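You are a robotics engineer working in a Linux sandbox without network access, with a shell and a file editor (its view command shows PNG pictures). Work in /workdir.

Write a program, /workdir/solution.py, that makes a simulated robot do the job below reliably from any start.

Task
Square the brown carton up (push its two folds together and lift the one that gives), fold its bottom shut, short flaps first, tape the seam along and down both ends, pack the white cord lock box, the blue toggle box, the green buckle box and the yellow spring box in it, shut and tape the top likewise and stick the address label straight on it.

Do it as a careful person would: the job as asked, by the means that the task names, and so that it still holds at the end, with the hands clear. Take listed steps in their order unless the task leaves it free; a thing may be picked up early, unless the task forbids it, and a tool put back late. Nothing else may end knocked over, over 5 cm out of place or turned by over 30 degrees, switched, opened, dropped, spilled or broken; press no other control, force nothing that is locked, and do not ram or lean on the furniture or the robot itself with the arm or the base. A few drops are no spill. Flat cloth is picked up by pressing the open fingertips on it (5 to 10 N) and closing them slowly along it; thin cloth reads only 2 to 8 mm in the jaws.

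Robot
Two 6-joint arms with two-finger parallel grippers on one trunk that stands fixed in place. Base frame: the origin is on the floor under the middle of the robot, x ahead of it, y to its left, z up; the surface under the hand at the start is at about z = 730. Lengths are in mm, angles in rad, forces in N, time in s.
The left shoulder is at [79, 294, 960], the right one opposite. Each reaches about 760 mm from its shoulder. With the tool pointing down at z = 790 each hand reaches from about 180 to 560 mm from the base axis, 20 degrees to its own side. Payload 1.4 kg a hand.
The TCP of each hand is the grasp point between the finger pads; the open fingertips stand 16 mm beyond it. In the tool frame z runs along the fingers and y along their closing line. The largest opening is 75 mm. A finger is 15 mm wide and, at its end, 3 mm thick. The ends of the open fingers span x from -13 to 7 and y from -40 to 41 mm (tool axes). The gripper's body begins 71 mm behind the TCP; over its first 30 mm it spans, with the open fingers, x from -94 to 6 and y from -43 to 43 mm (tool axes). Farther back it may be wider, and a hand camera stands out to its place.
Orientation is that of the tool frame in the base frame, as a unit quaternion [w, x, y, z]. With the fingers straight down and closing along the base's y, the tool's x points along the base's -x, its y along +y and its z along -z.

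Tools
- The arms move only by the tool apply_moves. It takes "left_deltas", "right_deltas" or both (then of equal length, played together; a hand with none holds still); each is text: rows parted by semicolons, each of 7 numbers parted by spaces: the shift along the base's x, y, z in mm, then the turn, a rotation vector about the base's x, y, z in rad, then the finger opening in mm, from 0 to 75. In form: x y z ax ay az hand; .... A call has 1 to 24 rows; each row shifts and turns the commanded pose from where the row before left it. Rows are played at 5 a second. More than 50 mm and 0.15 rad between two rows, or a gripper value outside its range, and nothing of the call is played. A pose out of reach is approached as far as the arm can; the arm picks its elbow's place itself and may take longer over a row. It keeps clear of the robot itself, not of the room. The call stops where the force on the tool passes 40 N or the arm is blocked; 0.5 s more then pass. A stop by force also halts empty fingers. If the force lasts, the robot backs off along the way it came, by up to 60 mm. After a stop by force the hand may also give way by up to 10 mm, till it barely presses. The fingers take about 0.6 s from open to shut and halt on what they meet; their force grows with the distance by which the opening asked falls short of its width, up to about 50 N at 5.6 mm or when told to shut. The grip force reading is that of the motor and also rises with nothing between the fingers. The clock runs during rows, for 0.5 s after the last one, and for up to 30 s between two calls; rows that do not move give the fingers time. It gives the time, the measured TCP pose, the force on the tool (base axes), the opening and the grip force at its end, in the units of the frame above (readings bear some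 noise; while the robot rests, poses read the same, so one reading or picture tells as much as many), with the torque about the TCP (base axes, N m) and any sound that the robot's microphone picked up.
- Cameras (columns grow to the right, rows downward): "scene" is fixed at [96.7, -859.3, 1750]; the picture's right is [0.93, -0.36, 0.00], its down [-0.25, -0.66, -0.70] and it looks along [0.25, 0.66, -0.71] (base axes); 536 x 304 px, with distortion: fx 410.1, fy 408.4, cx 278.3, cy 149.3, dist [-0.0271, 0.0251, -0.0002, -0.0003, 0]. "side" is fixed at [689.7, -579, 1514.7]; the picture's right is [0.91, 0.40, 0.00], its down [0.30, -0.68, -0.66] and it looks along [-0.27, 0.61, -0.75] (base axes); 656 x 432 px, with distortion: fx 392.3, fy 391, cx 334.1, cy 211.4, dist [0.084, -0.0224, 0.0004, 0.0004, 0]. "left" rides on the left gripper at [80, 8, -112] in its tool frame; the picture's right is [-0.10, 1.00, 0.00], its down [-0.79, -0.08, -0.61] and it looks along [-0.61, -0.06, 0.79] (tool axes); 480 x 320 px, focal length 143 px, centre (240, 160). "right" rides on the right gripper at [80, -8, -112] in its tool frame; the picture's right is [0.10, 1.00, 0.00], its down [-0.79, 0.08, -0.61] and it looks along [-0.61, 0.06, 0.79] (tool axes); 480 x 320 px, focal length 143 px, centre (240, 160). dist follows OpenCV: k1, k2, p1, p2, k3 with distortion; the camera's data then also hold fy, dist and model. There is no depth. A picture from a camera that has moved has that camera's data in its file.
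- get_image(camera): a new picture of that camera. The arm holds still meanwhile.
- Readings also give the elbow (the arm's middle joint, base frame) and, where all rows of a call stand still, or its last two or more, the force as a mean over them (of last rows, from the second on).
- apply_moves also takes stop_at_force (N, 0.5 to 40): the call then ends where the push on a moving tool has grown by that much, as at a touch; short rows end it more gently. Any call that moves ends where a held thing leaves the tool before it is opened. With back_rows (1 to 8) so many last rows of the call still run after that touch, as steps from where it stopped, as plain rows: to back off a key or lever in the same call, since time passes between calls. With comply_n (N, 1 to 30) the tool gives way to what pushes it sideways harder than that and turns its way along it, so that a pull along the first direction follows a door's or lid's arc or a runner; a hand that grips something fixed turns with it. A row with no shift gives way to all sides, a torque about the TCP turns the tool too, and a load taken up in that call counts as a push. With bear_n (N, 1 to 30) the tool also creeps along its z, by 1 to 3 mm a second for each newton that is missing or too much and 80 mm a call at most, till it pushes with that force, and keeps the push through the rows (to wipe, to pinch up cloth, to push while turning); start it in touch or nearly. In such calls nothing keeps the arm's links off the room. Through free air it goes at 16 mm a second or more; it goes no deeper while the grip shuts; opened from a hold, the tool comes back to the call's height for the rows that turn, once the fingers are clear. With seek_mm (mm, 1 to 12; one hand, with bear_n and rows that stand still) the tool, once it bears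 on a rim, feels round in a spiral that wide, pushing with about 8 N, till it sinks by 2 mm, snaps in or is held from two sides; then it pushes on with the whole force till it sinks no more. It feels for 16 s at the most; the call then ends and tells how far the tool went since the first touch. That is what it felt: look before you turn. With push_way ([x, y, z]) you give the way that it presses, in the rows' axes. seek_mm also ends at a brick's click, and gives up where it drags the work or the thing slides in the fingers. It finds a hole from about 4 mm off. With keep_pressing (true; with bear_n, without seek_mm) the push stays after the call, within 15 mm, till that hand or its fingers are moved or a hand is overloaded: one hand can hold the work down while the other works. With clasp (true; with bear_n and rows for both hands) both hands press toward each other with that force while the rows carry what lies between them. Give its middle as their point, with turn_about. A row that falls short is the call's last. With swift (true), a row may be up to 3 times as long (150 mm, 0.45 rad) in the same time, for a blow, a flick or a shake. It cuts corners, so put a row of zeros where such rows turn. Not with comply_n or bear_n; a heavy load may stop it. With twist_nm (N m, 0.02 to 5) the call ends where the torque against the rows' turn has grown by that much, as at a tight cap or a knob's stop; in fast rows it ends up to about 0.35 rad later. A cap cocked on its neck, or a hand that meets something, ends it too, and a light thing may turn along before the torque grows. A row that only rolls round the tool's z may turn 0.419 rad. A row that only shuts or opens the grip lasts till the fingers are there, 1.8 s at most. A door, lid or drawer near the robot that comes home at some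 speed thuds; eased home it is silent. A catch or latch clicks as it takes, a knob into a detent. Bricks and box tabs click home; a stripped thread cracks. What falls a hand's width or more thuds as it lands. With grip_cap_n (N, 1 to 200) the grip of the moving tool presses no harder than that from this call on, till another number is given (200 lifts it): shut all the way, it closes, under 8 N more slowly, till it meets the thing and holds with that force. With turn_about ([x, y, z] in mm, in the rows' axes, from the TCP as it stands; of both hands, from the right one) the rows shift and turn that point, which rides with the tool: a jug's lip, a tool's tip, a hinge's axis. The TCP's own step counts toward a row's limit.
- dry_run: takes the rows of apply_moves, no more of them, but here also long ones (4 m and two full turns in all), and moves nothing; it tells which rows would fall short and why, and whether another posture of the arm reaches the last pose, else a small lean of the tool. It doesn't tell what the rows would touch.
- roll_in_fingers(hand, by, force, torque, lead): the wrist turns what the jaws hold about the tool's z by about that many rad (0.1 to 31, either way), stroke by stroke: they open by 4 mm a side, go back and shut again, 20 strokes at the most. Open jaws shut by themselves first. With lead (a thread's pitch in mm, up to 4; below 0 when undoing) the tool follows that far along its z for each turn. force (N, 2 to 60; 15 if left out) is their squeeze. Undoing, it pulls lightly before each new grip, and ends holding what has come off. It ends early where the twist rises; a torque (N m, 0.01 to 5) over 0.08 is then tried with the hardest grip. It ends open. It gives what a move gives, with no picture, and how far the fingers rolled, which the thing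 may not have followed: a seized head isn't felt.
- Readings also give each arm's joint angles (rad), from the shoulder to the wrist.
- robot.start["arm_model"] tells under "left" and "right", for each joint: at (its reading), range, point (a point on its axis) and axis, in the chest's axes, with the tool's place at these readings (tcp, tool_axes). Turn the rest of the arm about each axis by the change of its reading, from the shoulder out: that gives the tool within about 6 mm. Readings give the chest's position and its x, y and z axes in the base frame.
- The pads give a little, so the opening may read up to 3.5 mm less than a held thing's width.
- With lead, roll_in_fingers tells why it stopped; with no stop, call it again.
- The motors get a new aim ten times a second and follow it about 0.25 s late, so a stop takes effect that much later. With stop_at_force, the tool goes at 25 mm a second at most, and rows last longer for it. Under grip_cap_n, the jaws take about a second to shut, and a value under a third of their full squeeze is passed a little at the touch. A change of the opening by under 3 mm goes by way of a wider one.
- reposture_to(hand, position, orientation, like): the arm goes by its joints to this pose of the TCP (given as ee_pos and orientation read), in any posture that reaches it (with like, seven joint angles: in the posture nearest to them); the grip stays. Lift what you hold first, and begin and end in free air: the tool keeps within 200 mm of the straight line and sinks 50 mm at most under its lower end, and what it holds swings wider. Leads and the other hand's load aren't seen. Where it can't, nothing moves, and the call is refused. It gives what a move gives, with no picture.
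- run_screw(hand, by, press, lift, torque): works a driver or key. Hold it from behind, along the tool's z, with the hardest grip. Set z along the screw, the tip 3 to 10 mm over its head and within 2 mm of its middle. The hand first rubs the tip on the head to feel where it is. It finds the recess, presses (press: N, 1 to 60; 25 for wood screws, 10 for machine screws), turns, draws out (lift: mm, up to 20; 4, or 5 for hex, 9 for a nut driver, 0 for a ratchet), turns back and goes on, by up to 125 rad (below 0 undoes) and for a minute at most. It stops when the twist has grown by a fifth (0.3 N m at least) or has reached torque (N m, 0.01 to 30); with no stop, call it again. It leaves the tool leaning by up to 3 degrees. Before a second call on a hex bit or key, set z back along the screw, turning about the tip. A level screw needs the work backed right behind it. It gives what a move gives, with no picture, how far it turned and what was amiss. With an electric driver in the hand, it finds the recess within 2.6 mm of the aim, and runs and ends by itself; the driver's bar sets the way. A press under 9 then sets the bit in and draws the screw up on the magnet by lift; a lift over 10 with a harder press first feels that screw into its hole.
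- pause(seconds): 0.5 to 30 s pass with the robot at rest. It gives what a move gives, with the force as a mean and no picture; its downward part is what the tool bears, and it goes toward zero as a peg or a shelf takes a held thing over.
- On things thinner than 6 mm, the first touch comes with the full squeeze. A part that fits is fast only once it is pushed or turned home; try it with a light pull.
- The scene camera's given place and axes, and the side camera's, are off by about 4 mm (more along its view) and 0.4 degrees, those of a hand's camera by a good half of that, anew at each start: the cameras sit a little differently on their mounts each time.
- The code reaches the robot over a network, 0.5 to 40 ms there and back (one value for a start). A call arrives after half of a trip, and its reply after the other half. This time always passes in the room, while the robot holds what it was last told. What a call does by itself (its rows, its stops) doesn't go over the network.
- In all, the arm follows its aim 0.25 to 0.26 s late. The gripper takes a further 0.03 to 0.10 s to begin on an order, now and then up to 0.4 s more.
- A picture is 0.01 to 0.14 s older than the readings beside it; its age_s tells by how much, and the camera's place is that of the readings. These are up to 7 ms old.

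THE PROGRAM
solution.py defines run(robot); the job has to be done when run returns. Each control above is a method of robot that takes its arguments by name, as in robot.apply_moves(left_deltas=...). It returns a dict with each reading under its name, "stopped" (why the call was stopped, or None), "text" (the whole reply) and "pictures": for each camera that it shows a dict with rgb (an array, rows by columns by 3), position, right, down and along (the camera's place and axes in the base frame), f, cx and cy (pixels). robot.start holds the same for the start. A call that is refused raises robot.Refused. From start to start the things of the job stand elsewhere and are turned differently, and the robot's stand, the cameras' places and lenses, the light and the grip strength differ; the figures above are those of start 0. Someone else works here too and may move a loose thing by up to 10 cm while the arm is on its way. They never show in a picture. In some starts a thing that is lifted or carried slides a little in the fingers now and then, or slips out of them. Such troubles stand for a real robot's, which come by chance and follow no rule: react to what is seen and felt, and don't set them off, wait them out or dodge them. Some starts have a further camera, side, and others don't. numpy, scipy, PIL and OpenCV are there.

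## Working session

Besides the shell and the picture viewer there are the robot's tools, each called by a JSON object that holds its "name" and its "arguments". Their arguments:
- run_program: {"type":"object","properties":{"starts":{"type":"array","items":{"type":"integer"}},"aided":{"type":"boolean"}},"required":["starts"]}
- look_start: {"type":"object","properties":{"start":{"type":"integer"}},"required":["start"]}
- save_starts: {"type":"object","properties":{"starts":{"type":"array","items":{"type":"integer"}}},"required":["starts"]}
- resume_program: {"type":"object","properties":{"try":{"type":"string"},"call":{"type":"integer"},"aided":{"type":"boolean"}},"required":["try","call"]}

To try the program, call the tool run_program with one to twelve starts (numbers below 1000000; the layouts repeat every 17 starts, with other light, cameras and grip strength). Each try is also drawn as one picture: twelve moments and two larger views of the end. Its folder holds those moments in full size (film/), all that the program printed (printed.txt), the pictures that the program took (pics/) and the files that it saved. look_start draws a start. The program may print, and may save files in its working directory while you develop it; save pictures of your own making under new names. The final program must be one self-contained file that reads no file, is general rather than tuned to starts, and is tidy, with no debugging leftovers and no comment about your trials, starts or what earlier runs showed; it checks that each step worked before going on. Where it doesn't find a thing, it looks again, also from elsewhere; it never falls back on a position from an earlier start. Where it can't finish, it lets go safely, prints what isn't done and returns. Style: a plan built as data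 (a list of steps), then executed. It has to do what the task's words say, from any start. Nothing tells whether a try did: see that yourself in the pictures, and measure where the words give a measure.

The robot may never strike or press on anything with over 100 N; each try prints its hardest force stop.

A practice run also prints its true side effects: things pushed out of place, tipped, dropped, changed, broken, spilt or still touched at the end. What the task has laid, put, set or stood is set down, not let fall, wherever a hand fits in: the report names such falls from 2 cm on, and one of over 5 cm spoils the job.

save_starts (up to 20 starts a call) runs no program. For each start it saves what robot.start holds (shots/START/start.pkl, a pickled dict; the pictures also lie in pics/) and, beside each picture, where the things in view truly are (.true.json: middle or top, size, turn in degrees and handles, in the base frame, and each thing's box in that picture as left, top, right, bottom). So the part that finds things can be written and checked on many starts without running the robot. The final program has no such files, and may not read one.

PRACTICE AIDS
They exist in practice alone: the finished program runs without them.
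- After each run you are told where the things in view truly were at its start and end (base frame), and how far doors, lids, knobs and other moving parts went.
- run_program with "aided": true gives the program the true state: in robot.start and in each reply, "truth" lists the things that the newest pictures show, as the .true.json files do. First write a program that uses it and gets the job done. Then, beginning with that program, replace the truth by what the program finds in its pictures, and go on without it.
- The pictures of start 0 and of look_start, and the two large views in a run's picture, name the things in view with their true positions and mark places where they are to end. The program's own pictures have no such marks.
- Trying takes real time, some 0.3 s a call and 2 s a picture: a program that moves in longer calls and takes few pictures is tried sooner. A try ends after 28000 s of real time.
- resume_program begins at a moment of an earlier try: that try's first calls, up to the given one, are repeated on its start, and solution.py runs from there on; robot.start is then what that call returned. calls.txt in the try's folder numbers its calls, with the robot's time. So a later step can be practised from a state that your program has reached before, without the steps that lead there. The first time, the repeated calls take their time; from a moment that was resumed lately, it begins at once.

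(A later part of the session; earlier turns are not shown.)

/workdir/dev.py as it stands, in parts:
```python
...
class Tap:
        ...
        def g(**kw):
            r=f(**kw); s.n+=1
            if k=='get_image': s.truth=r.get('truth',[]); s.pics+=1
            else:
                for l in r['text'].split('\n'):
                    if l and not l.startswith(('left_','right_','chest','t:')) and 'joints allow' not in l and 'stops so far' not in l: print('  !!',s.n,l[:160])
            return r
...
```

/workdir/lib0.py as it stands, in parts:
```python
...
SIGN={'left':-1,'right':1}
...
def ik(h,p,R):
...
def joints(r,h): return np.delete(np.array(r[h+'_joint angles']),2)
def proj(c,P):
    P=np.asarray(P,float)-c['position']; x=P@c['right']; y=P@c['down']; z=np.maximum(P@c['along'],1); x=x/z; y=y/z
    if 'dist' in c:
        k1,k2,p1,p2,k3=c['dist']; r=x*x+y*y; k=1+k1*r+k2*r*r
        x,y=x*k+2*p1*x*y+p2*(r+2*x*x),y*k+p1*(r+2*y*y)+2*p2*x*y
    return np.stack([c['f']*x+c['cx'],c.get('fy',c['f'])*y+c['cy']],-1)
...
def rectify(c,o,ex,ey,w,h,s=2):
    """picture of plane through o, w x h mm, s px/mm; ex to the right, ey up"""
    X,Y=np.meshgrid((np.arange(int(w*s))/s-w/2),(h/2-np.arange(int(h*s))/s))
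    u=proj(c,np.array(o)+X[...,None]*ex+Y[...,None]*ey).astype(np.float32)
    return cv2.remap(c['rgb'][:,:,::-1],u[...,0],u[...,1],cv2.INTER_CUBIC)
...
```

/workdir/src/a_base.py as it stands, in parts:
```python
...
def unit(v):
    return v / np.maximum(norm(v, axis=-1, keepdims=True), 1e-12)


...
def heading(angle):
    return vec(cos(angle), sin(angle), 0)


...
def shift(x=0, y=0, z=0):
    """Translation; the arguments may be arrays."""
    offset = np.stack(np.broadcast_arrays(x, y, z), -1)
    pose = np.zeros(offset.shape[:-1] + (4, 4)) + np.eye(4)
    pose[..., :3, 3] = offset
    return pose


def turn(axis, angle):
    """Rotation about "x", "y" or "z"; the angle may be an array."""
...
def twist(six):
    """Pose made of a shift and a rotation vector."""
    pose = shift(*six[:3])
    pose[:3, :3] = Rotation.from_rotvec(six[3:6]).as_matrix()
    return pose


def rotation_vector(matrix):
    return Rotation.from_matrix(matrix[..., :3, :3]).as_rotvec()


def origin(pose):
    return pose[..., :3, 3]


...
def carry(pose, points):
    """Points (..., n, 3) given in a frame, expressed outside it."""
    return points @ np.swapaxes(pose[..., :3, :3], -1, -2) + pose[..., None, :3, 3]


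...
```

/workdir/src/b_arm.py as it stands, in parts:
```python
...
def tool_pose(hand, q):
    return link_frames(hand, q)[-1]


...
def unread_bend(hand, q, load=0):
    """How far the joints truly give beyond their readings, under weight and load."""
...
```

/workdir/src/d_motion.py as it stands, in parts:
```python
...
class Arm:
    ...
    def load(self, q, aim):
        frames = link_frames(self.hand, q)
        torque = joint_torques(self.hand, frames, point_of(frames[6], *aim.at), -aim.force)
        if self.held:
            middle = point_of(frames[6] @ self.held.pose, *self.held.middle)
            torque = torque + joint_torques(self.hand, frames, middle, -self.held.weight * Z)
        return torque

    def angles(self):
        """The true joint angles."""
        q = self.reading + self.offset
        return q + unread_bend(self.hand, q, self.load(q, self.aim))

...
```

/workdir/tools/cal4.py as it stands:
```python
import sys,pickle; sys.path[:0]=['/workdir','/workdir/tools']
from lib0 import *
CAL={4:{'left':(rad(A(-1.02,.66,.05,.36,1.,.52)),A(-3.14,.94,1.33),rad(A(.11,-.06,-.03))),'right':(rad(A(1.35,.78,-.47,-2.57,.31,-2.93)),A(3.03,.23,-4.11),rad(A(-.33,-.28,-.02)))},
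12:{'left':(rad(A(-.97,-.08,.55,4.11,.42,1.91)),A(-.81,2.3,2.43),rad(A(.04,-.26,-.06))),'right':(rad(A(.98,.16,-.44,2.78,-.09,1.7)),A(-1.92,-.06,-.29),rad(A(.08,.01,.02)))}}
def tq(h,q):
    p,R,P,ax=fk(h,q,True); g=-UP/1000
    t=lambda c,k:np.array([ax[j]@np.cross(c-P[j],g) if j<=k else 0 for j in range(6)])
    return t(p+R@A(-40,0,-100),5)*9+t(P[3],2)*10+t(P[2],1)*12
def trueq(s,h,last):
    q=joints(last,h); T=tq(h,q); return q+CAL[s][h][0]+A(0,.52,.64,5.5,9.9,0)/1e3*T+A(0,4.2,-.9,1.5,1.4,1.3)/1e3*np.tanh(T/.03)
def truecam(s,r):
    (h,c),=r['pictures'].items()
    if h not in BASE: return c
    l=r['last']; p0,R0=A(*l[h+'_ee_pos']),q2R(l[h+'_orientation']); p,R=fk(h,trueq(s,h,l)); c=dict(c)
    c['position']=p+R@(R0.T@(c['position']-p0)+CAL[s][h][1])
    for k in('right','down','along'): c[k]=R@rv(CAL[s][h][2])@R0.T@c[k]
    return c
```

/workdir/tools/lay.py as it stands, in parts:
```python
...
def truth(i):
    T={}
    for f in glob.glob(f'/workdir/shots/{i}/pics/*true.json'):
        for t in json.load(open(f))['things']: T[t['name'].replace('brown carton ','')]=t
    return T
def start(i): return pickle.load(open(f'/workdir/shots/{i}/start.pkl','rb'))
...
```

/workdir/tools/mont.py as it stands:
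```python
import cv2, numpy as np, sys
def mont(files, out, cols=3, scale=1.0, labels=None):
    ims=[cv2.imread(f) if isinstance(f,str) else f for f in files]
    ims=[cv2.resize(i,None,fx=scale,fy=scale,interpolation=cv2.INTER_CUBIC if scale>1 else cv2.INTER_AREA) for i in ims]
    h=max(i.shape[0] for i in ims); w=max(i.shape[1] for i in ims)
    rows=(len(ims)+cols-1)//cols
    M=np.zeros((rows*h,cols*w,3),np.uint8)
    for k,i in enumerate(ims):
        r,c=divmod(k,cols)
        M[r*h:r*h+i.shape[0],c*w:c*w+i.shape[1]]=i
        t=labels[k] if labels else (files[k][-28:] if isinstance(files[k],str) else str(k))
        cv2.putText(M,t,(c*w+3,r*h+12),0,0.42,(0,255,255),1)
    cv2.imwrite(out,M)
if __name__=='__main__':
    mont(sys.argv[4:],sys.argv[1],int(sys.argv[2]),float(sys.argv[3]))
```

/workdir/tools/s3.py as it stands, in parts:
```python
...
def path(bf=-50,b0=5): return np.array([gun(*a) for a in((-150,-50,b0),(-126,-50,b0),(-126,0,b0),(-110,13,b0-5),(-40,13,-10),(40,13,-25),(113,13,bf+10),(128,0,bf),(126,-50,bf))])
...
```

{"name": "run_program", "arguments": {"starts": [4], "aided": true}}

```text
start 4: the program ran to its end; ended at 169 s after 92 calls; force stops 0; side effects: none; picture: runs/052_start4/film.png
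truly, at the start (base frame, mm): white cord lock box middle [525.0, 378.0, 748.0], turned 149.0 degrees; brown carton inside top [408.0, 23.0, 808.0], turned -90.0 degrees; blue toggle box middle [325.0, 371.0, 748.0], turned -108.0 degrees; green buckle box middle [616.0, 167.0, 748.0], turned -173.0 degrees; yellow spring box middle [493.0, 209.0, 748.0], turned 143.0 degrees; address label middle [643.0, -357.0, 805.0], turned -90.0 degrees; brown carton back bottom flap middle [364.0, -127.0, 741.0], turned to 0.0 degrees (shut 90.0, open 0.0); brown carton left bottom flap middle [368.0, 58.0, 738.0], turned to 0.0 degrees (shut 90.0, open 0.0); brown carton front bottom flap middle [364.0, 23.0, 732.0], turned to 0.0 degrees (shut 90.0, open 0.0); brown carton right bottom flap middle [368.0, -162.0, 734.0], turned to -0.0 degrees (shut 90.0, open 0.0); brown carton left wall middle [448.0, 58.0, 738.0], turned to 2.0 degrees (shut 90.0, open 0.0); brown carton back wall middle [448.0, -127.0, 741.0], turned to 178.0 degrees (shut 90.0, open 0.0); brown carton right wall middle [448.0, -162.0, 734.0], turned to 2.0 degrees (shut 90.0, open 0.0); brown carton left top flap middle [528.0, 58.0, 738.0], turned to 0.0 degrees (shut 90.0, open 0.0); brown carton front top flap middle [532.0, 23.0, 732.0], turned to 0.0 degrees (shut 90.0, open 0.0); brown carton back top flap middle [532.0, -127.0, 741.0], turned to 0.0 degrees (shut 90.0, open 0.0)
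truly, at the end (base frame, mm): white cord lock box middle [525.0, 378.0, 748.0], turned 149.0 degrees; brown carton inside top [432.0, 43.0, 808.0], turned -91.0 degrees; blue toggle box middle [332.0, 368.0, 748.0], turned -109.0 degrees; green buckle box middle [622.0, 187.0, 748.0], turned 174.0 degrees; yellow spring box middle [487.0, 205.0, 748.0], turned 143.0 degrees; address label middle [643.0, -357.0, 805.0], turned -90.0 degrees; brown carton left wall middle [472.0, 78.0, 738.0], turned to 2.0 degrees (shut 90.0, open 0.0); brown carton left top flap middle [552.0, 77.0, 738.0], turned to -0.0 degrees (shut 90.0, open 0.0); brown carton left bottom flap middle [392.0, 79.0, 738.0], turned to 0.0 degrees (shut 90.0, open 0.0); brown carton front top flap middle [556.0, 42.0, 732.0], turned to 0.0 degrees (shut 90.0, open 0.0); brown carton front bottom flap middle [388.0, 44.0, 732.0], turned to 0.0 degrees (shut 90.0, open 0.0); brown carton right bottom flap middle [390.0, -141.0, 734.0], turned to 0.1 degrees (shut 90.0, open 0.0); brown carton back bottom flap middle [386.0, -106.0, 741.0], turned to 0.0 degrees (shut 90.0, open 0.0); red tape gun middle [476.0, -457.0, 759.0], turned 0.0 degrees; brown carton right wall middle [470.0, -143.0, 734.0], turned to 2.0 degrees (shut 90.0, open 0.0); brown carton back wall middle [470.0, -107.0, 741.0], turned to 178.0 degrees (shut 90.0, open 0.0)
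truly, parts that move: brown carton back bottom flap turns from 90 (shut) to 0 (open) degrees: 0 at the start, 0 to 0 on the way, 0 at the end; brown carton left bottom flap turns from 90 (shut) to 0 (open) degrees: 0 at the start, 0 to 0 on the way, 0 at the end; brown carton front bottom flap turns from 90 (shut) to 0 (open) degrees: 0 at the start, 0 to 0 on the way, 0 at the end; brown carton right bottom flap turns from 90 (shut) to 0 (open) degrees: -0 at the start, -0 to 0.1 on the way, 0.1 at the end; brown carton left wall turns from 90 (shut) to 0 (open) degrees: 2 at the start, 2 to 2 on the way, 2 at the end; brown carton back wall turns from 90 (shut) to 0 (open) degrees: 178 at the start, 178 to 178 on the way, 178 at the end; brown carton right wall turns from 90 (shut) to 0 (open) degrees: 2 at the start, 2 to 2 on the way, 2 at the end; brown carton left top flap turns from 90 (shut) to 0 (open) degrees: 0 at the start, 0 to 0 on the way, -0 at the end
down unreach -0.08009163157423131
slant30 err [-0.6 -0.7 -1.5] [-0.6  0.3 -0.4] down in tool [-54.   0.  84.] support 11.3 balls 18.4 lag 18.3 [-2.4, -1.8, 4.2]
slant45 err [-1.5 -1.  -3.1] [-0.7 -0.4  0.1] down in tool [-72.   1.  69.] support 24.2 balls 32.1 lag 19.7 [-3.4, -3.0, 7.9]
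slant55 err [-1.6 -0.3 -0.7] [ 0.3 -0.4 -0.8] down in tool [-83.  -1.  55.] support 42.1 balls 49.6 lag 20.5 [-2.3, -1.1, 6.5]
slant65 err [ 0.2 -0.2 -0.2] [ 0.2 -0.2 -0.2] down in tool [-92.   1.  38.] support 59.1 balls 67.3 lag 21.5 [-3.3, -1.2, 5.2]
closed45 err [-2.5 -0.9 -4.5] [ 0.7 -1.2 -0.1] down in tool [  2. -74.  67.] support 5.5 balls 13.2 lag 17.6 [-1.8, 0.1, 1.6]
closed60 err [-1.7 -0.1 -1.8] [ 2.5 -0.6  2.4] down in tool [  2. -89.  46.] support 2.1 balls 10.9 lag 16.4 [-1.6, -0.6, 2.6]
closed70 err [-0.4 -1.8  0.5] [ 0.5 -0.4  0.1] down in tool [  2. -96.  29.] support 14.3 balls 20.7 lag 24.1 [-1.9, -1.7, 7.1]
open45 err [-1.8 -1.9 -2.9] [-0.4 -0.2  1. ] down in tool [  2. -75.  67.] support 34.6 balls 41.1 lag 20.2 [0.0, -0.2, 3.0]
open60 err [ 0.  -1.4  0.4] [-0.8 -0.2 -1.3] down in tool [  2. -89.  46.] support 36.9 balls 44.2 lag 18.8 [-1.3, -0.3, 3.2]
open70 err [-0.2 -1.2  1.8] [-1.7 -0.3 -3.7] down in tool [  2. -95.  31.] support 37.4 balls 49.3 lag 15.9 [-2.6, -0.2, 3.7]
blue toggle box 48.0 [-0.925, -0.020000000000000018] -0.905
green buckle box 0.0 [-0.14, -0.17500000000000002] 0.035
yellow spring box 48.1 [-0.82, -0.06500000000000002] -0.7549999999999999
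```

```bash
cd /workdir; python3 - <<'E'
from dev import *
import cal4,ray,pv
from lay import truth
from mont import mont
T=truth(4); ims=[]
fs=sorted(glob.glob('runs/050_start4/p*.pkl')); sel={}
for f in fs:
    r=pickle.load(open(f,'rb')); h,=r['pictures']
    if h not in HANDS: continue
    c=cal4.truecam(4,r)
    for n,t in (('yellow spring box',0),('address label',0),('blue toggle box',0)):
        d=vec(*T[n]['centre'])-c['position']; u=lib0.proj(c,T[n]['centre'])
        if 20<u[0]<460 and 15<u[1]<135: sel.setdefault((h,n),[]).append((norm(d),f,c,r))
for (h,n),L in sel.items():
    d,f,c,r=min(L,key=lambda t:t[0])
    if d>400: continue
    a=Arm(h); a.offset=cal4.CAL[4][h][0]+vec(0,4.2,-.9,0,0,0)/1e3; a.reading=lib0.joints(r['last'],h); a.aim=Aim(None)
    print(h,n,d,(a.angles()-cal4.trueq(4,h,r['last']))*1000,c['position'])
    t=T[n]; o=vec(*t['centre'])+Z*t['size'][2]/2; e=heading(t['yaw'])
    im=lib0.rectify(c,o,e,np.cross(Z,e),150,150,2); w,hh=t['size'][:2]; cv2.rectangle(im,(int(150-w),int(150-hh)),(int(150+w),int(150+hh)),(0,0,255),1); ims.append(im)
mont(ims,'v/m.png',4)
E
```

```text
left blue toggle box 280.63490325590544 [ 0.   0.3  0.  -0.1 -0.1 -0.1] [306.7 245.7 998.5]
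left yellow spring box 286.346620307234 [ 0.   0.2  0.  -0.1 -0.1 -0.1] [288.1 107.2 920.2]
right yellow spring box 335.6957402233751 [ 0.   0.3  0.1  0.2 -0.  -0.1] [298.2  12.1 937.7]
right address label 367.7067454551375 [ 0.   0.3  0.1  0.3 -0.   0.1] [ 349.9 -270.5 1009.5]
```

View /workdir/v/m.png

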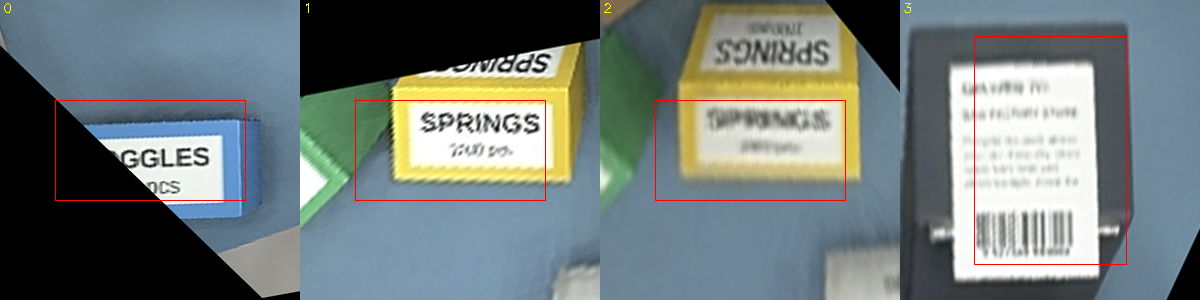

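```bash
cd /workdir; cat tools/ba2.py; cat >> tools/ba4.py <<'E'
for k in (18,49): print('frame',x[k:k+3],deg(x[k+3:k+6]),x[k+6],'sd',sd[k:k+3],deg(sd[k+3:k+6]))
for k in(25,37,56,68): print('sd',deg(sd[k:k+6]),sd[k+6:k+9])
E
time python3 tools/ba4.py; python3 - <<'E'
import sys; sys.path[:0]=['/workdir','/workdir/tools']
from lay import *
for i in (4,12,0,21): 
    S=start(i); print(i,S['chest position'],S['chest axes'])
E
```

```text
import sys,pickle; sys.path[:0]=['/workdir','/workdir/tools']
from lib0 import *
import scipy.sparse as sp
d=sys.argv[1]; V,O=pickle.load(open(d+'/ba.pk','rb'))
I=np.array([o[0] for o in O]); T=np.array([o[1] for o in O]); D=np.array([o[2] for o in O]); n=len(V); m=T.max()+1
R0=np.array([v['Rc'] for v in V]); P0=np.array([v['pc'] for v in V]); R=R0.copy(); P=P0.copy()
def sk(v): z=np.zeros(len(v)); return np.stack([z,-v[:,2],v[:,1],v[:,2],z,-v[:,0],-v[:,1],v[:,0],z],1).reshape(-1,3,3)
def tri(R,P):
    W=np.einsum('nij,nj->ni',R[I],D); X=np.zeros((m,3)); first=np.unique(T,return_index=True)[1]; best=np.full(m,9e9)
    for k in (0,1):
      for r in np.geomspace(120,5000,30):
        Y=P[I[first+k]]+W[first+k]*r; e=Y[T]-P[I]; e=np.bincount(T,np.minimum(norm(e/norm(e,axis=1,keepdims=True)-W,axis=1),.2)); X[e<best]=Y[e<best]; best=np.minimum(e,best)
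    return X
X=tri(R,P)
for it in range(45):
    if it in(8,16): X=tri(R,P)
    s=max(.05*.8**it,.003); Y=X[T]-P[I]; L=norm(Y,axis=1); U=Y/L[:,None]; W=np.einsum('nij,nj->ni',R[I],D); r=U-W; e=norm(r,axis=1); w=1/(1+(e/s)**2)/s**2*(e<6*s)
    Jx=(np.eye(3)-U[:,:,None]*U[:,None])/L[:,None,None]; Jc=np.concatenate([-Jx,sk(W)],2)
    Hx=np.zeros((m,3,3)); np.add.at(Hx,T,w[:,None,None]*Jx@Jx); Hx+=np.eye(3)/(.3*norm(X-P.mean(0),axis=1))[:,None,None]**2; gx=np.zeros((m,3)); np.add.at(gx,T,w[:,None]*np.einsum('nij,ni->nj',Jx,r))
    Hc=np.zeros((n,6,6)); np.add.at(Hc,I,w[:,None,None]*Jc.transpose(0,2,1)@Jc); gc=np.zeros((n,6)); np.add.at(gc,I,w[:,None]*np.einsum('nij,ni->nj',Jc,r)); Hc0=Hc.copy()
    pw=1/A(15,15,15,.06,.06,.06)**2; Hc+=np.diag(pw); gc+=pw*np.c_[P-P0,Rot.from_matrix(R@R0.transpose(0,2,1)).as_rotvec()]
    B=np.zeros((n,m,6,3)); np.add.at(B,(I,T),w[:,None,None]*Jc.transpose(0,2,1)@Jx); Hi=np.linalg.inv(Hx)
    BH=(B@Hi).transpose(0,2,1,3).reshape(6*n,3*m); B=B.transpose(0,2,1,3).reshape(6*n,3*m)
    dc=-np.linalg.solve(sp.block_diag(Hc).toarray()-BH@B.T,gc.ravel()-BH@gx.ravel()); dx=-np.einsum('nij,nj->ni',Hi,gx+(B.T@dc).reshape(m,3)); dc=dc.reshape(n,6)
    P+=dc[:,:3]; R=Rot.from_rotvec(dc[:,3:]).as_matrix()@R; X+=dx
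print('median px',np.median(e)*143,'inl',(e<.01).mean())
for i,v in enumerate(V): v['Rt']=R[i]; v['pt']=P[i]; v['H']=Hc0[i]; v['n']=((I==i)&(e<.01)).sum()
print(sorted(int(v['n']) for v in V)[::6])
pickle.dump((V,X),open(d+'/ba2.pk','wb'))
cam in tool [  79.22    7.61 -111.85] [0.27 0.39 0.22] fk err [ 0.02 -0.04 -0.09] lag mrad [ 6.5 10.9 11.1  8.8  9.2  8.4] [-0.6 -1.2 -1.6  0.3 -2.3  0.1]
cam in tool [  79.81   -7.73 -112.38] [0.3  0.37 0.2 ] fk err [ 0.14 -0.02 -0.07] lag mrad [ 4.2 10.7 10.5  8.4  7.2  8.1] [ 2.3  0.5 -3.  -1.8 -0.2 -0.7]
cam in tool [  79.72    7.96 -112.33] [0.5  0.44 0.26] fk err [ 0.07 -0.02 -0.08] lag mrad [ 4.4 10.6  9.3  9.6 10.1  7.9] [-2.1 -2.  -0.7  1.5 -1.  -2.2]
cam in tool [  78.92   -7.87 -112.13] [0.36 0.54 0.35] fk err [-0.03  0.06 -0.1 ] lag mrad [ 4.4 11.2 10.   7.3  9.6  7.6] [ 0.7 -0.2 -1.8 -1.9 -1.  -0.2]
flex mrad/Nm [0.   0.52 0.64 5.53 9.92 0.16] +- [20.    0.14  0.54  0.98  1.87 19.84]
backlash [ 0.    4.19 -0.87  1.53  1.37  1.31] +- [20.   16.09 15.77  0.42  0.46  0.94]
dir [-2.65 -0.41 -0.09 -0.31 -0.55 -0.74] +- [0.19 0.24 0.24 0.24 0.27 0.23]
[-1.02  0.66  0.05  0.36  1.    0.52] [-3.14  0.94  1.33] [ 0.11 -0.06 -0.03]
[ 1.35  0.78 -0.47 -2.57  0.31 -2.93] [ 3.03  0.23 -4.11] [-0.33 -0.28 -0.02]
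[-0.97 -0.08  0.55  4.11  0.42  1.91] [-0.81  2.3   2.43] [ 0.04 -0.26 -0.06]
[ 0.98  0.16 -0.44  2.78 -0.09  1.7 ] [-1.92 -0.06 -0.29] [0.08 0.01 0.02]
[0.84 0.69 0.95] [0.11 0.12 0.11]
frame [ 3.87  7.72 -5.47] [ 0.34 -0.5   1.78] 0.0038744514413269686 sd [0.37 0.63 0.72] [0.04 0.07 0.07]
frame [-10.82   7.4   -7.99] [0.14 3.82 0.87] 0.007201374415626308 sd [0.36 0.55 0.71] [0.04 0.07 0.07]
sd [0.08 0.93 0.92 0.15 0.06 0.23] [0.26 0.53 0.36]
sd [0.08 0.93 0.92 0.14 0.05 0.23] [0.29 0.55 0.35]
sd [0.08 0.93 0.92 0.16 0.06 0.24] [0.23 0.56 0.34]
sd [0.07 0.93 0.92 0.14 0.05 0.23] [0.27 0.53 0.34]
4 [-0.1, 0.0, 960.1] [[1.0, -0.0004, 0.0], [0.0004, 1.0, 0.0], [0.0, 0.0, 1.0]]
12 [-0.2, -0.2, 960.0] [[1.0, 0.0, 0.0], [0.0, 1.0, 0.0], [0.0, 0.0, 1.0]]
0 [0.1, -0.1, 959.9] [[1.0, -0.0004, 0.0], [0.0004, 1.0, 0.0], [0.0, 0.0, 1.0]]
21 [-0.0, -0.0, 959.9] [[1.0, -0.0004, 0.0], [0.0004, 1.0, 0.0], [0.0, 0.0, 1.0]]
real	0m2.485s
user	0m4.424s
sys	0m0.056s
```

```bash
cd /workdir; cat > tools/ba5.py <<'E'
# align the free BA frame with the truth by photometric/edge fit of box tops + label, then fit kinematics with link errors
from dev import *
import lay
from scipy.optimize import least_squares,minimize
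from scipy.ndimage import map_coordinates
np.set_printoptions(precision=2)
out={}
for s in (4,12):
    V,Xp=pickle.load(open(f'runs/050_start{s}/ba2.pk','rb')); V=[v for v in V if v['n']>=60]; T=lay.truth(s); T.update(lay.truth(s+17))
    for v in V:
        c=pickle.load(open(f'runs/050_start{s}/p{v["name"]}.pkl','rb'))['pictures'][v['h']]; v['rgb']=c['rgb']; C=np.eye(4); C[:3,:3]=v['Rt']; C[:3,3]=v['pt']; v['C']=C
    A_,B_=[],[]
    f0={4:(vec(3.87,7.72,-5.47)+vec(3,-9,10),np.radians([.34,-.5,.8])),12:(vec(-10.82,7.4,-7.99),np.radians([.14,3.82,.87]))}[s]
    W=shift(400,0,950)@twist(np.r_[f0])@shift(-400,0,-950)
    for it in range(3):
      A_,B_=[],[]
      for n in list(BOXES[1:])+['address label']:
        t=T[n]; o=vec(*t['centre'])+Z*t['size'][2]/2; e=heading(t['yaw']); M=np.zeros((3,3)); b=np.zeros(3); rays=[]
        for v in V:
            C=W@v['C']; c=dict(v['c'],rgb=v['rgb'],position=origin(C),right=C[:3,0],down=C[:3,1],along=C[:3,2]); u=lib0.proj(c,o)
            if not(35<u[0]<445 and 25<u[1]<295) or (o-origin(C))@C[:3,2]<50 or unit(origin(C)-o)[2]<.35: continue
            im=lib0.rectify(c,o,e,np.cross(Z,e),200,200,1); g=im.min(2); th=.5*np.percentile(g[80:120,80:120],90)+.5*np.percentile(g,50); mk=cv2.morphologyEx((g>th).astype('u1'),cv2.MORPH_CLOSE,np.ones((3,3)))
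            for k in cv2.findContours(mk,0,1)[0]:
                x,y,w,h=cv2.boundingRect(k); W0,H0=(76,114) if 'label' in n else (78,36)
                if abs(w-W0)<7 and abs(h-H0)<7 and abs(x+w/2-100)<25 and abs(y+h/2-100)<25:
                    mm=cv2.moments(cv2.convexHull(k)); rays.append((origin(C),unit(o+e*(mm['m10']/mm['m00']-100)-np.cross(Z,e)*(mm['m01']/mm['m00']-100)-origin(C))))
        for p,d in rays: A_.append((p,d,o))
        if it==2: print(n,len(rays),end='; ')
      P,D,O=map(np.array,zip(*A_))
      def res(x): G=shift(400,0,950)@twist(x)@shift(-400,0,-950); return np.cross(O-carry(G,P),D@G[:3,:3].T).ravel()
      r=least_squares(res,np.zeros(6),loss='soft_l1'); W=shift(400,0,950)@twist(r.x)@shift(-400,0,-950)@W
      print(r.x[:3],np.degrees(r.x[3:]),np.std(r.fun))
    out[s]=[dict(h=v['h'],q=v['q'],C=W@v['C'],pc=v['pc'],Rc=v['Rc'],p=v['p'],R=v['R'],lag=lib0.ik(v['h'],*v['cmd'][:2])[0]-v['q']) for v in V]
pickle.dump(out,open('v/ba5.pk','wb'))
E
PYTHONPATH=. python3 tools/ba5.py
cat > tools/ba6.py <<'E'
from dev import *
from scipy.optimize import least_squares
np.set_printoptions(precision=2)
D=pickle.load(open('v/ba5.pk','rb'))
for mode,sb,sr,sl in(('offsets',.01,1e-5,.01),('base shift',8,1e-5,.01),('base pose',8,.02,.01),('links',.01,1e-5,4)):
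  print(mode)
  for s in D:
    for h in HANDS:
        V=[v for v in D[s] if v['h']==h]; g=lambda k:np.array([v[k] for v in V]); Q=g('q'); C=g('C'); M=np.eye(4); v=V[0]; M[:3,:3]=v['R'].T@v['Rc']; M[:3,3]=np.mean([v['R'].T@(v['pc']-v['p']) for v in V],0)
        Q=Q+unread_bend(h,Q)-vec(2.65e-3,0,0,0,0,0)*np.sign(g('lag')); L0=S.LINKS.copy()
        def res(x,full=0):
            S.LINKS=L0.copy(); S.LINKS[1:5]+=x[18:30].reshape(4,3)
            P=shift(*ARM_BASE[h])@twist(x[12:18])@shift(*-ARM_BASE[h])@tool_pose(h,Q+x[:6])@M@twist(x[6:12]); S.LINKS=L0
            e=np.c_[origin(C)+x[30]*(origin(C)-vec(450,0,780))-origin(P),rotation_vector(C@inv(P))]
            return e if full else np.r_[(e/vec(1,1,1,.0025,.0025,.0025)).ravel(),x/np.r_[[.05]*6,[2.3]*3,[.004]*3,[sb]*3,sr,sr,1e-5,[sl]*12,.01]]
        r=least_squares(res,np.zeros(31),loss='soft_l1',x_scale='jac'); x=r.x; e=res(x,1)
        print(' ',s,h[0],'cost %.0f'%r.cost,e[:,:3].std(0),np.degrees(x[:6]),x[6:9].round(1),*([x[12:15].round(1),np.degrees(x[15:17])] if sb>1 else []),x[18:30].round(1) if sl>1 else '','%.4f'%x[30])
E
PYTHONPATH=. python3 tools/ba6.py
```

```text
Traceback (most recent call last):
  File "/workdir/tools/ba5.py", line 2, in <module>
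    from dev import *
  File "/workdir/dev.py", line 5, in <module>
    for f in sorted(glob.glob(os.environ.get('SRC','/workdir/src')+'/*.py')): exec(compile(open(f).read(),f,'exec'),S.__dict__)
                                                                              ~~~~^^^^^^^^^^^^^^^^^^^^^^^^^^^^^^^^^^^^^^^^^^^^^
  File "/workdir/src/a_base.py", line 14, in <module>
    import cv2
ModuleNotFoundError: No module named 'cv2'
Traceback (most recent call last):
  File "/workdir/tools/ba6.py", line 1, in <module>
    from dev import *
  File "/workdir/dev.py", line 5, in <module>
    for f in sorted(glob.glob(os.environ.get('SRC','/workdir/src')+'/*.py')): exec(compile(open(f).read(),f,'exec'),S.__dict__)
                                                                              ~~~~^^^^^^^^^^^^^^^^^^^^^^^^^^^^^^^^^^^^^^^^^^^^^
  File "/workdir/src/a_base.py", line 14, in <module>
    import cv2
ModuleNotFoundError: No module named 'cv2'
```

```bash
cd /workdir; ln -sf ../dev.py tools/dev.py; python3 tools/ba5.py; python3 tools/ba6.py
```

```text
[-8.14  1.7  -3.6 ] [ 0.11 -1.39 -0.33] 0.7472258636615636
[-0.08  0.12  0.02] [-0.02  0.   -0.  ] 0.7690211498393938
blue toggle box 27; green buckle box 53; yellow spring box 40; address label 7; [0.02 0.01 0.01] [-0.  0.  0.] 0.7827937198470805
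[16.94 -8.26 -0.54] [ 0.34 -0.36 -0.77] 1.1176106335018041
[-0.46  0.24  0.34] [-0.05 -0.02 -0.08] 1.1390441088344163
blue toggle box 14; green buckle box 60; yellow spring box 12; address label 13; [-0.05 -0.   -0.03] [ 0.   -0.02  0.01] 1.3088475598740885
offsets
  4 l cost 105 [0.95 0.7  1.2 ] [ 0.37 -0.17 -0.18  0.36  1.65  0.38] [1.  1.9 2.4]  0.0055
  4 r cost 412 [1.85 2.8  2.79] [ 0.75 -2.12  2.57 -3.79  0.93 -2.5 ] [ 2.6 -0.7 -4.5]  -0.0064
  12 l cost 406 [2.55 3.25 3.93] [-0.71  2.9  -5.03  6.59  0.76  1.4 ] [ 5.3 -3.5  2.4]  0.0285
  12 r cost 310 [2.02 2.84 2.96] [-0.45  1.98 -2.8   3.12 -0.22  1.07] [-2.6  2.2  2.1]  0.0056
base shift
  4 l cost 100 [0.95 0.68 1.16] [ 0.29 -0.43  0.11  0.32  1.62  0.32] [0.9 2.2 2.6] [ 1.3 -1.7 -1.3] [ 0. -0.]  0.0011
  4 r cost 186 [0.97 0.96 1.49] [ 0.03 -0.41 -0.14 -2.74  0.68 -3.11] [ 0.6  0.6 -3.9] [-12.3   3.2  -2.3] [-0. -0.]  -0.0047
  12 l cost 91 [0.72 0.84 0.95] [-0.09 -0.12  0.23  4.33  0.79  1.93] [ 2.2 -0.9  2.5] [19.3 -2.6 -0.6] [ 0. -0.]  0.0090
  12 r cost 54 [0.83 0.42 0.88] [ 0.1  -0.02 -0.45  2.67 -0.13  1.57] [0.1 1.  1. ] [12.2 -3.2 -1.7] [ 0. -0.]  0.0064
base pose
  4 l cost 44 [0.76 0.48 0.87] [0.27 0.29 0.03 0.54 1.12 0.46] [1.3 1.9 2.5] [ 2.1 -1.  -2. ] [ 0.12 -0.98]  0.0020
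  4 r cost 68 [0.87 0.65 0.97] [ 0.02  1.01  0.02 -2.76  0.38 -2.92] [ 0.2  0.6 -4.1] [-11.3   2.7  -2.8] [ 0.29 -1.7 ]  -0.0031
  12 l cost 53 [0.57 0.73 0.72] [-0.09  0.24  0.21  4.4   0.34  2.04] [ 2.5 -1.2  2.6] [19.9 -1.8 -0.8] [ 0.28 -0.57]  0.0090
  12 r cost 50 [0.84 0.43 0.86] [ 0.11  0.21 -0.42  2.66 -0.08  1.57] [0.2 1.  0.9] [12.3 -3.2 -1.8] [ 0.15 -0.22]  0.0068
links
  4 l cost 97 [0.91 0.68 1.03] [ 0.27 -0.3   0.08  0.23  1.61  0.31] [1.  1.7 2.7] [ 2.7 -0.2 -0.8 -0.2 -0.2  0.8 -0.  -0.2 -0.3  1.5 -0.2 -0.7] 0.0041
  4 r cost 244 [2.41 1.28 1.5 ] [ 0.12 -0.32  0.12 -3.12  0.71 -3.02] [ 1.   3.  -3.8] [-2.4  2.1 -1.6 -0.2  2.1 -2.3  1.6  2.1 -2.3  2.   2.1  1.7] -0.0213
  12 l cost 150 [1.94 1.53 0.91] [-0.16 -0.11  0.04  4.52  0.8   1.89] [ 1.3 -5.7  1.8] [ 6.4  2.3  2.5 -0.1  2.3  6.2 -2.1  2.3  6.  -0.1  2.3 -1.7] 0.0426
  12 r cost 100 [1.6  1.31 0.99] [ 0.07  0.16 -0.75  2.8  -0.13  1.53] [-0.3 -1.4  1.1] [ 0.9 -2.3  0.6  0.4 -2.3  0.1 -2.2 -2.3  3.9 -1.8 -2.3 -2.3] 0.0223
```

```bash
cd /workdir; python3 - <<'E'
import sys; sys.path[:0]=['/workdir','/workdir/tools']
from lay import *
for i in (4,21,12,29): T=truth(i); print(i,T['address label']['centre'],T['green buckle box']['centre'])
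print(start(4)['arm_model']['right'])
E
cat > tools/ba7.py <<'E'
from dev import *
from scipy.optimize import least_squares
np.set_printoptions(precision=2)
D=pickle.load(open('v/ba5.pk','rb'))
def FK(h,q,E):
    s=SIGN[h]; a=np.degrees(q-vec(0,0,0,0,np.pi/2,0))*vec(s,1,1,1,s,s); F=shift(*ARM_BASE[h])
    for k,ax in enumerate(JOINT_AXES): F=F@shift(*LINKS[k])@twist(E[k])@turn(ax,a[...,k])
    return F@shift(*WRIST_TO_TCP)
G={}
for s in D:
    for h in HANDS:
        V=[v for v in D[s] if v['h']==h]; g=lambda k:np.array([v[k] for v in V]); Q=g('q'); M=np.eye(4); v=V[0]; M[:3,:3]=v['R'].T@v['Rc']; M[:3,3]=np.mean([v['R'].T@(v['pc']-v['p']) for v in V],0)
        G[s,h]=(Q+unread_bend(h,Q)-vec(2.65e-3,0,0,0,0,0)*np.sign(g('lag')),g('C'),M)
for mode,idx in (('none',[]),('base t',[0,1,2]),('base r',[3,4]),('base tr',[0,1,2,3,4]),('j2 r',[9,11]),('j2 t',[6,7,8]),('j3 r',[15,17]),('j3 t',[14]),('j4 r',[21,23]),('j4 t',[20]),('j5',[26,29]),('all r',[3,4,9,11,15,17,21,23,29,34])):
  print(mode)
  for s in D:
    n=12+len(idx); pr=np.r_[[.05]*6,[2.3]*3,[.004]*3,[8 if i%6<3 else .02 for i in idx]]
    def res(x):
        out=[x[:7]/vec(3,3,3,.008,.008,.004,.02)]; W=shift(480,100,770)@twist(x[:6])@shift(-480,-100,-770)
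        for j,h in enumerate(HANDS):
            y=x[7+j*n:][:n]; Q,C,M=G[s,h]; C=W@C; E=np.zeros(36); E[idx]=y[12:]; P=FK(h,Q+y[:6],E.reshape(6,6))@M@twist(y[6:12])
            out+=[(np.c_[origin(C)+x[6]*(origin(C)-vec(480,100,770))-origin(P),rotation_vector(C@inv(P))]/vec(1,1,1,.0025,.0025,.0025)).ravel(),y/pr]
        return np.concatenate(out)
    r=least_squares(res,np.zeros(7+2*n),loss='soft_l1',x_scale='jac',max_nfev=15); x=r.x; u=np.array([1 if i%6<3 else 57.3 for i in idx])
    print('  ',s,'cost %.0f'%r.cost,x[:3].round(1),np.degrees(x[3:6]),'%.4f'%x[6],x[19:7+n]*u,x[19+n:]*u)
E
python3 tools/ba7.py
```

```text
4 [643.0, -357.0, 805.0] [616.0, 167.0, 748.0]
21 [643.0, -357.0, 805.0] [616.0, 167.0, 748.0]
12 [543.0, -307.0, 805.0] [542.0, 69.0, 748.0]
29 [543.0, -307.0, 805.0] [542.0, 69.0, 748.0]
{'at': [0.75869, 0.28065, 0.0, 1.38893, 1.47096, 1.56643, 0.75363], 'range': [[-2.58309, 3.01942], [-1.53589, 2.05949], [0.0, 0.0], [0.03491, 3.05433], [-1.53589, 1.53589], [0.03491, 3.10669], [-2.05949, 2.05949]], 'point': [[60.0, -300.0, -40.9], [74.5, -286.2, 0.0], [74.5, -286.2, 0.0], [127.5, -235.9, 253.7], [308.8, -64.1, 289.2], [337.5, -36.9, 215.3], [308.8, -64.0, 179.9]], 'axis': [[0.0, 0.0, 1.0], [-0.688, 0.7257, 0.0], [0.0, 0.0, 0.0], [-0.688, 0.7257, 0.0], [-0.688, 0.7257, 0.0], [-0.7257, -0.688, -0.0011], [-0.0022, 0.0039, -1.0]], 'slides': [False, False, False, False, False, False, False], 'tcp': [264.5, -63.7, 49.0], 'tool_axes': [[-1.0, -0.0051, 0.0022], [-0.0051, 1.0, 0.0039], [-0.0022, 0.0039, -1.0]]}
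none
   4 cost 151 [-0.7  9.4 -8.9] [-0.09  1.29  1.35] 0.0040 [] []
   12 cost 117 [-18.9   7.3  -1.6] [-0.25  0.4   0.69] 0.0061 [] []
base t
   4 cost 130 [ 0.  -0.1 -1.4] [-0.1   1.29  0.05] -0.0010 [ 7.08 -1.45  4.42] [-7.27  2.27  6.91]
   12 cost 108 [-2.5  0.5 -0.5] [-0.27  0.42 -0.04] 0.0081 [18.65 -1.24  0.68] [10.51 -2.52  2.84]
base r
   4 cost 136 [ 2.7 10.  -1.3] [0.05 0.31 1.34] 0.0043 [ 0.23 -0.68] [ 0.38 -1.4 ]
   12 cost 112 [-17.8   8.    1.2] [-0.08  0.06  0.72] 0.0059 [ 0.2 -0.5] [ 0.09 -0.16]
base tr
   4 cost 113 [ 0.4 -0.1  0. ] [-0.04  0.3   0.04] -0.0008 [ 3.92 -1.6  -0.63  0.09 -0.67] [-10.14   2.17   0.39   0.26  -1.4 ]
   12 cost 105 [-3.5  0.7  0.3] [-0.09 -0.01 -0.05] 0.0080 [16.4  -1.47 -1.01  0.19 -0.58] [ 7.89 -2.87 -0.55  0.06 -0.23]
j2 r
   4 cost 150 [-0.6  9.  -8.8] [-0.11  1.29  1.33] 0.0039 [-0.05  0.71] [-0.02  0.47]
   12 cost 116 [-18.5   7.4  -1.5] [-0.2   0.38  0.7 ] 0.0067 [ 0.12 -0.42] [0.04 1.14]
j2 t
   4 cost 140 [-1.   8.4 -3.4] [-0.11  1.28  1.36] 0.0021 [ 1.81 -1.81  3.69] [ 0.86 -0.14  5.67]
   12 cost 112 [-18.    6.1  -0.5] [-0.28  0.42  0.61] 0.0079 [1.3  0.28 0.85] [-1.45 -1.16  2.67]
j3 r
   4 cost 147 [-1.2  9.1 -8.8] [-0.11  1.32  1.36] 0.0031 [-0.15 -0.01] [ 0.05 -0.18]
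   12 cost 116 [-18.6   7.4  -1.6] [-0.24  0.38  0.69] 0.0065 [0.06 0.11] [-0.03  0.01]
j3 t
   4 cost 147 [-0.6  9.8 -7.4] [-0.11  1.29  1.39] 0.0044 [0.7] [2.16]
   12 cost 117 [-19.    7.4  -2.3] [-0.26  0.41  0.7 ] 0.0059 [-1.04] [-0.44]
j4 r
   4 cost 149 [-1.6  9.  -8.6] [-0.13  1.32  1.38] 0.0024 [-0.09 -0.18] [0.06 0.02]
   12 cost 116 [-18.3   7.5  -1.6] [-0.23  0.37  0.7 ] 0.0069 [-0.02  0.09] [-0.04 -0.05]
j4 t
   4 cost 143 [ 0.1  9.9 -9.5] [-0.08  1.28  1.4 ] 0.0043 [1.64] [1.92]
   12 cost 117 [-19.1   7.2  -1.5] [-0.25  0.41  0.69] 0.0060 [-0.38] [-0.47]
j5
   4 cost 146 [-1.1  9.6 -7.9] [-0.1   1.29  1.42] 0.0031 [-0.29 -0.2 ] [-1.3  -0.01]
   12 cost 117 [-18.9   7.3  -1.6] [-0.25  0.41  0.69] 0.0061 [0.14 0.01] [-0.1   0.02]
all r
   4 cost 128 [ 1.3  8.  -1.4] [-0.1   0.4   1.28] 0.0013 [ 0.04 -0.55  0.17  0.43 -0.07 -0.04 -0.09 -0.12 -0.14 -0.04] [ 0.17 -1.24  0.04  0.72  0.08 -0.1   0.08  0.01 -0.02 -0.05]
   12 cost 109 [-17.2   8.1   1. ] [-0.08  0.04  0.74] 0.0073 [ 0.23 -0.52 -0.06 -0.09 -0.01  0.1   0.02  0.03  0.01 -0.02] [ 0.11 -0.2   0.06  0.59 -0.05  0.   -0.01 -0.08  0.04  0.05]
```

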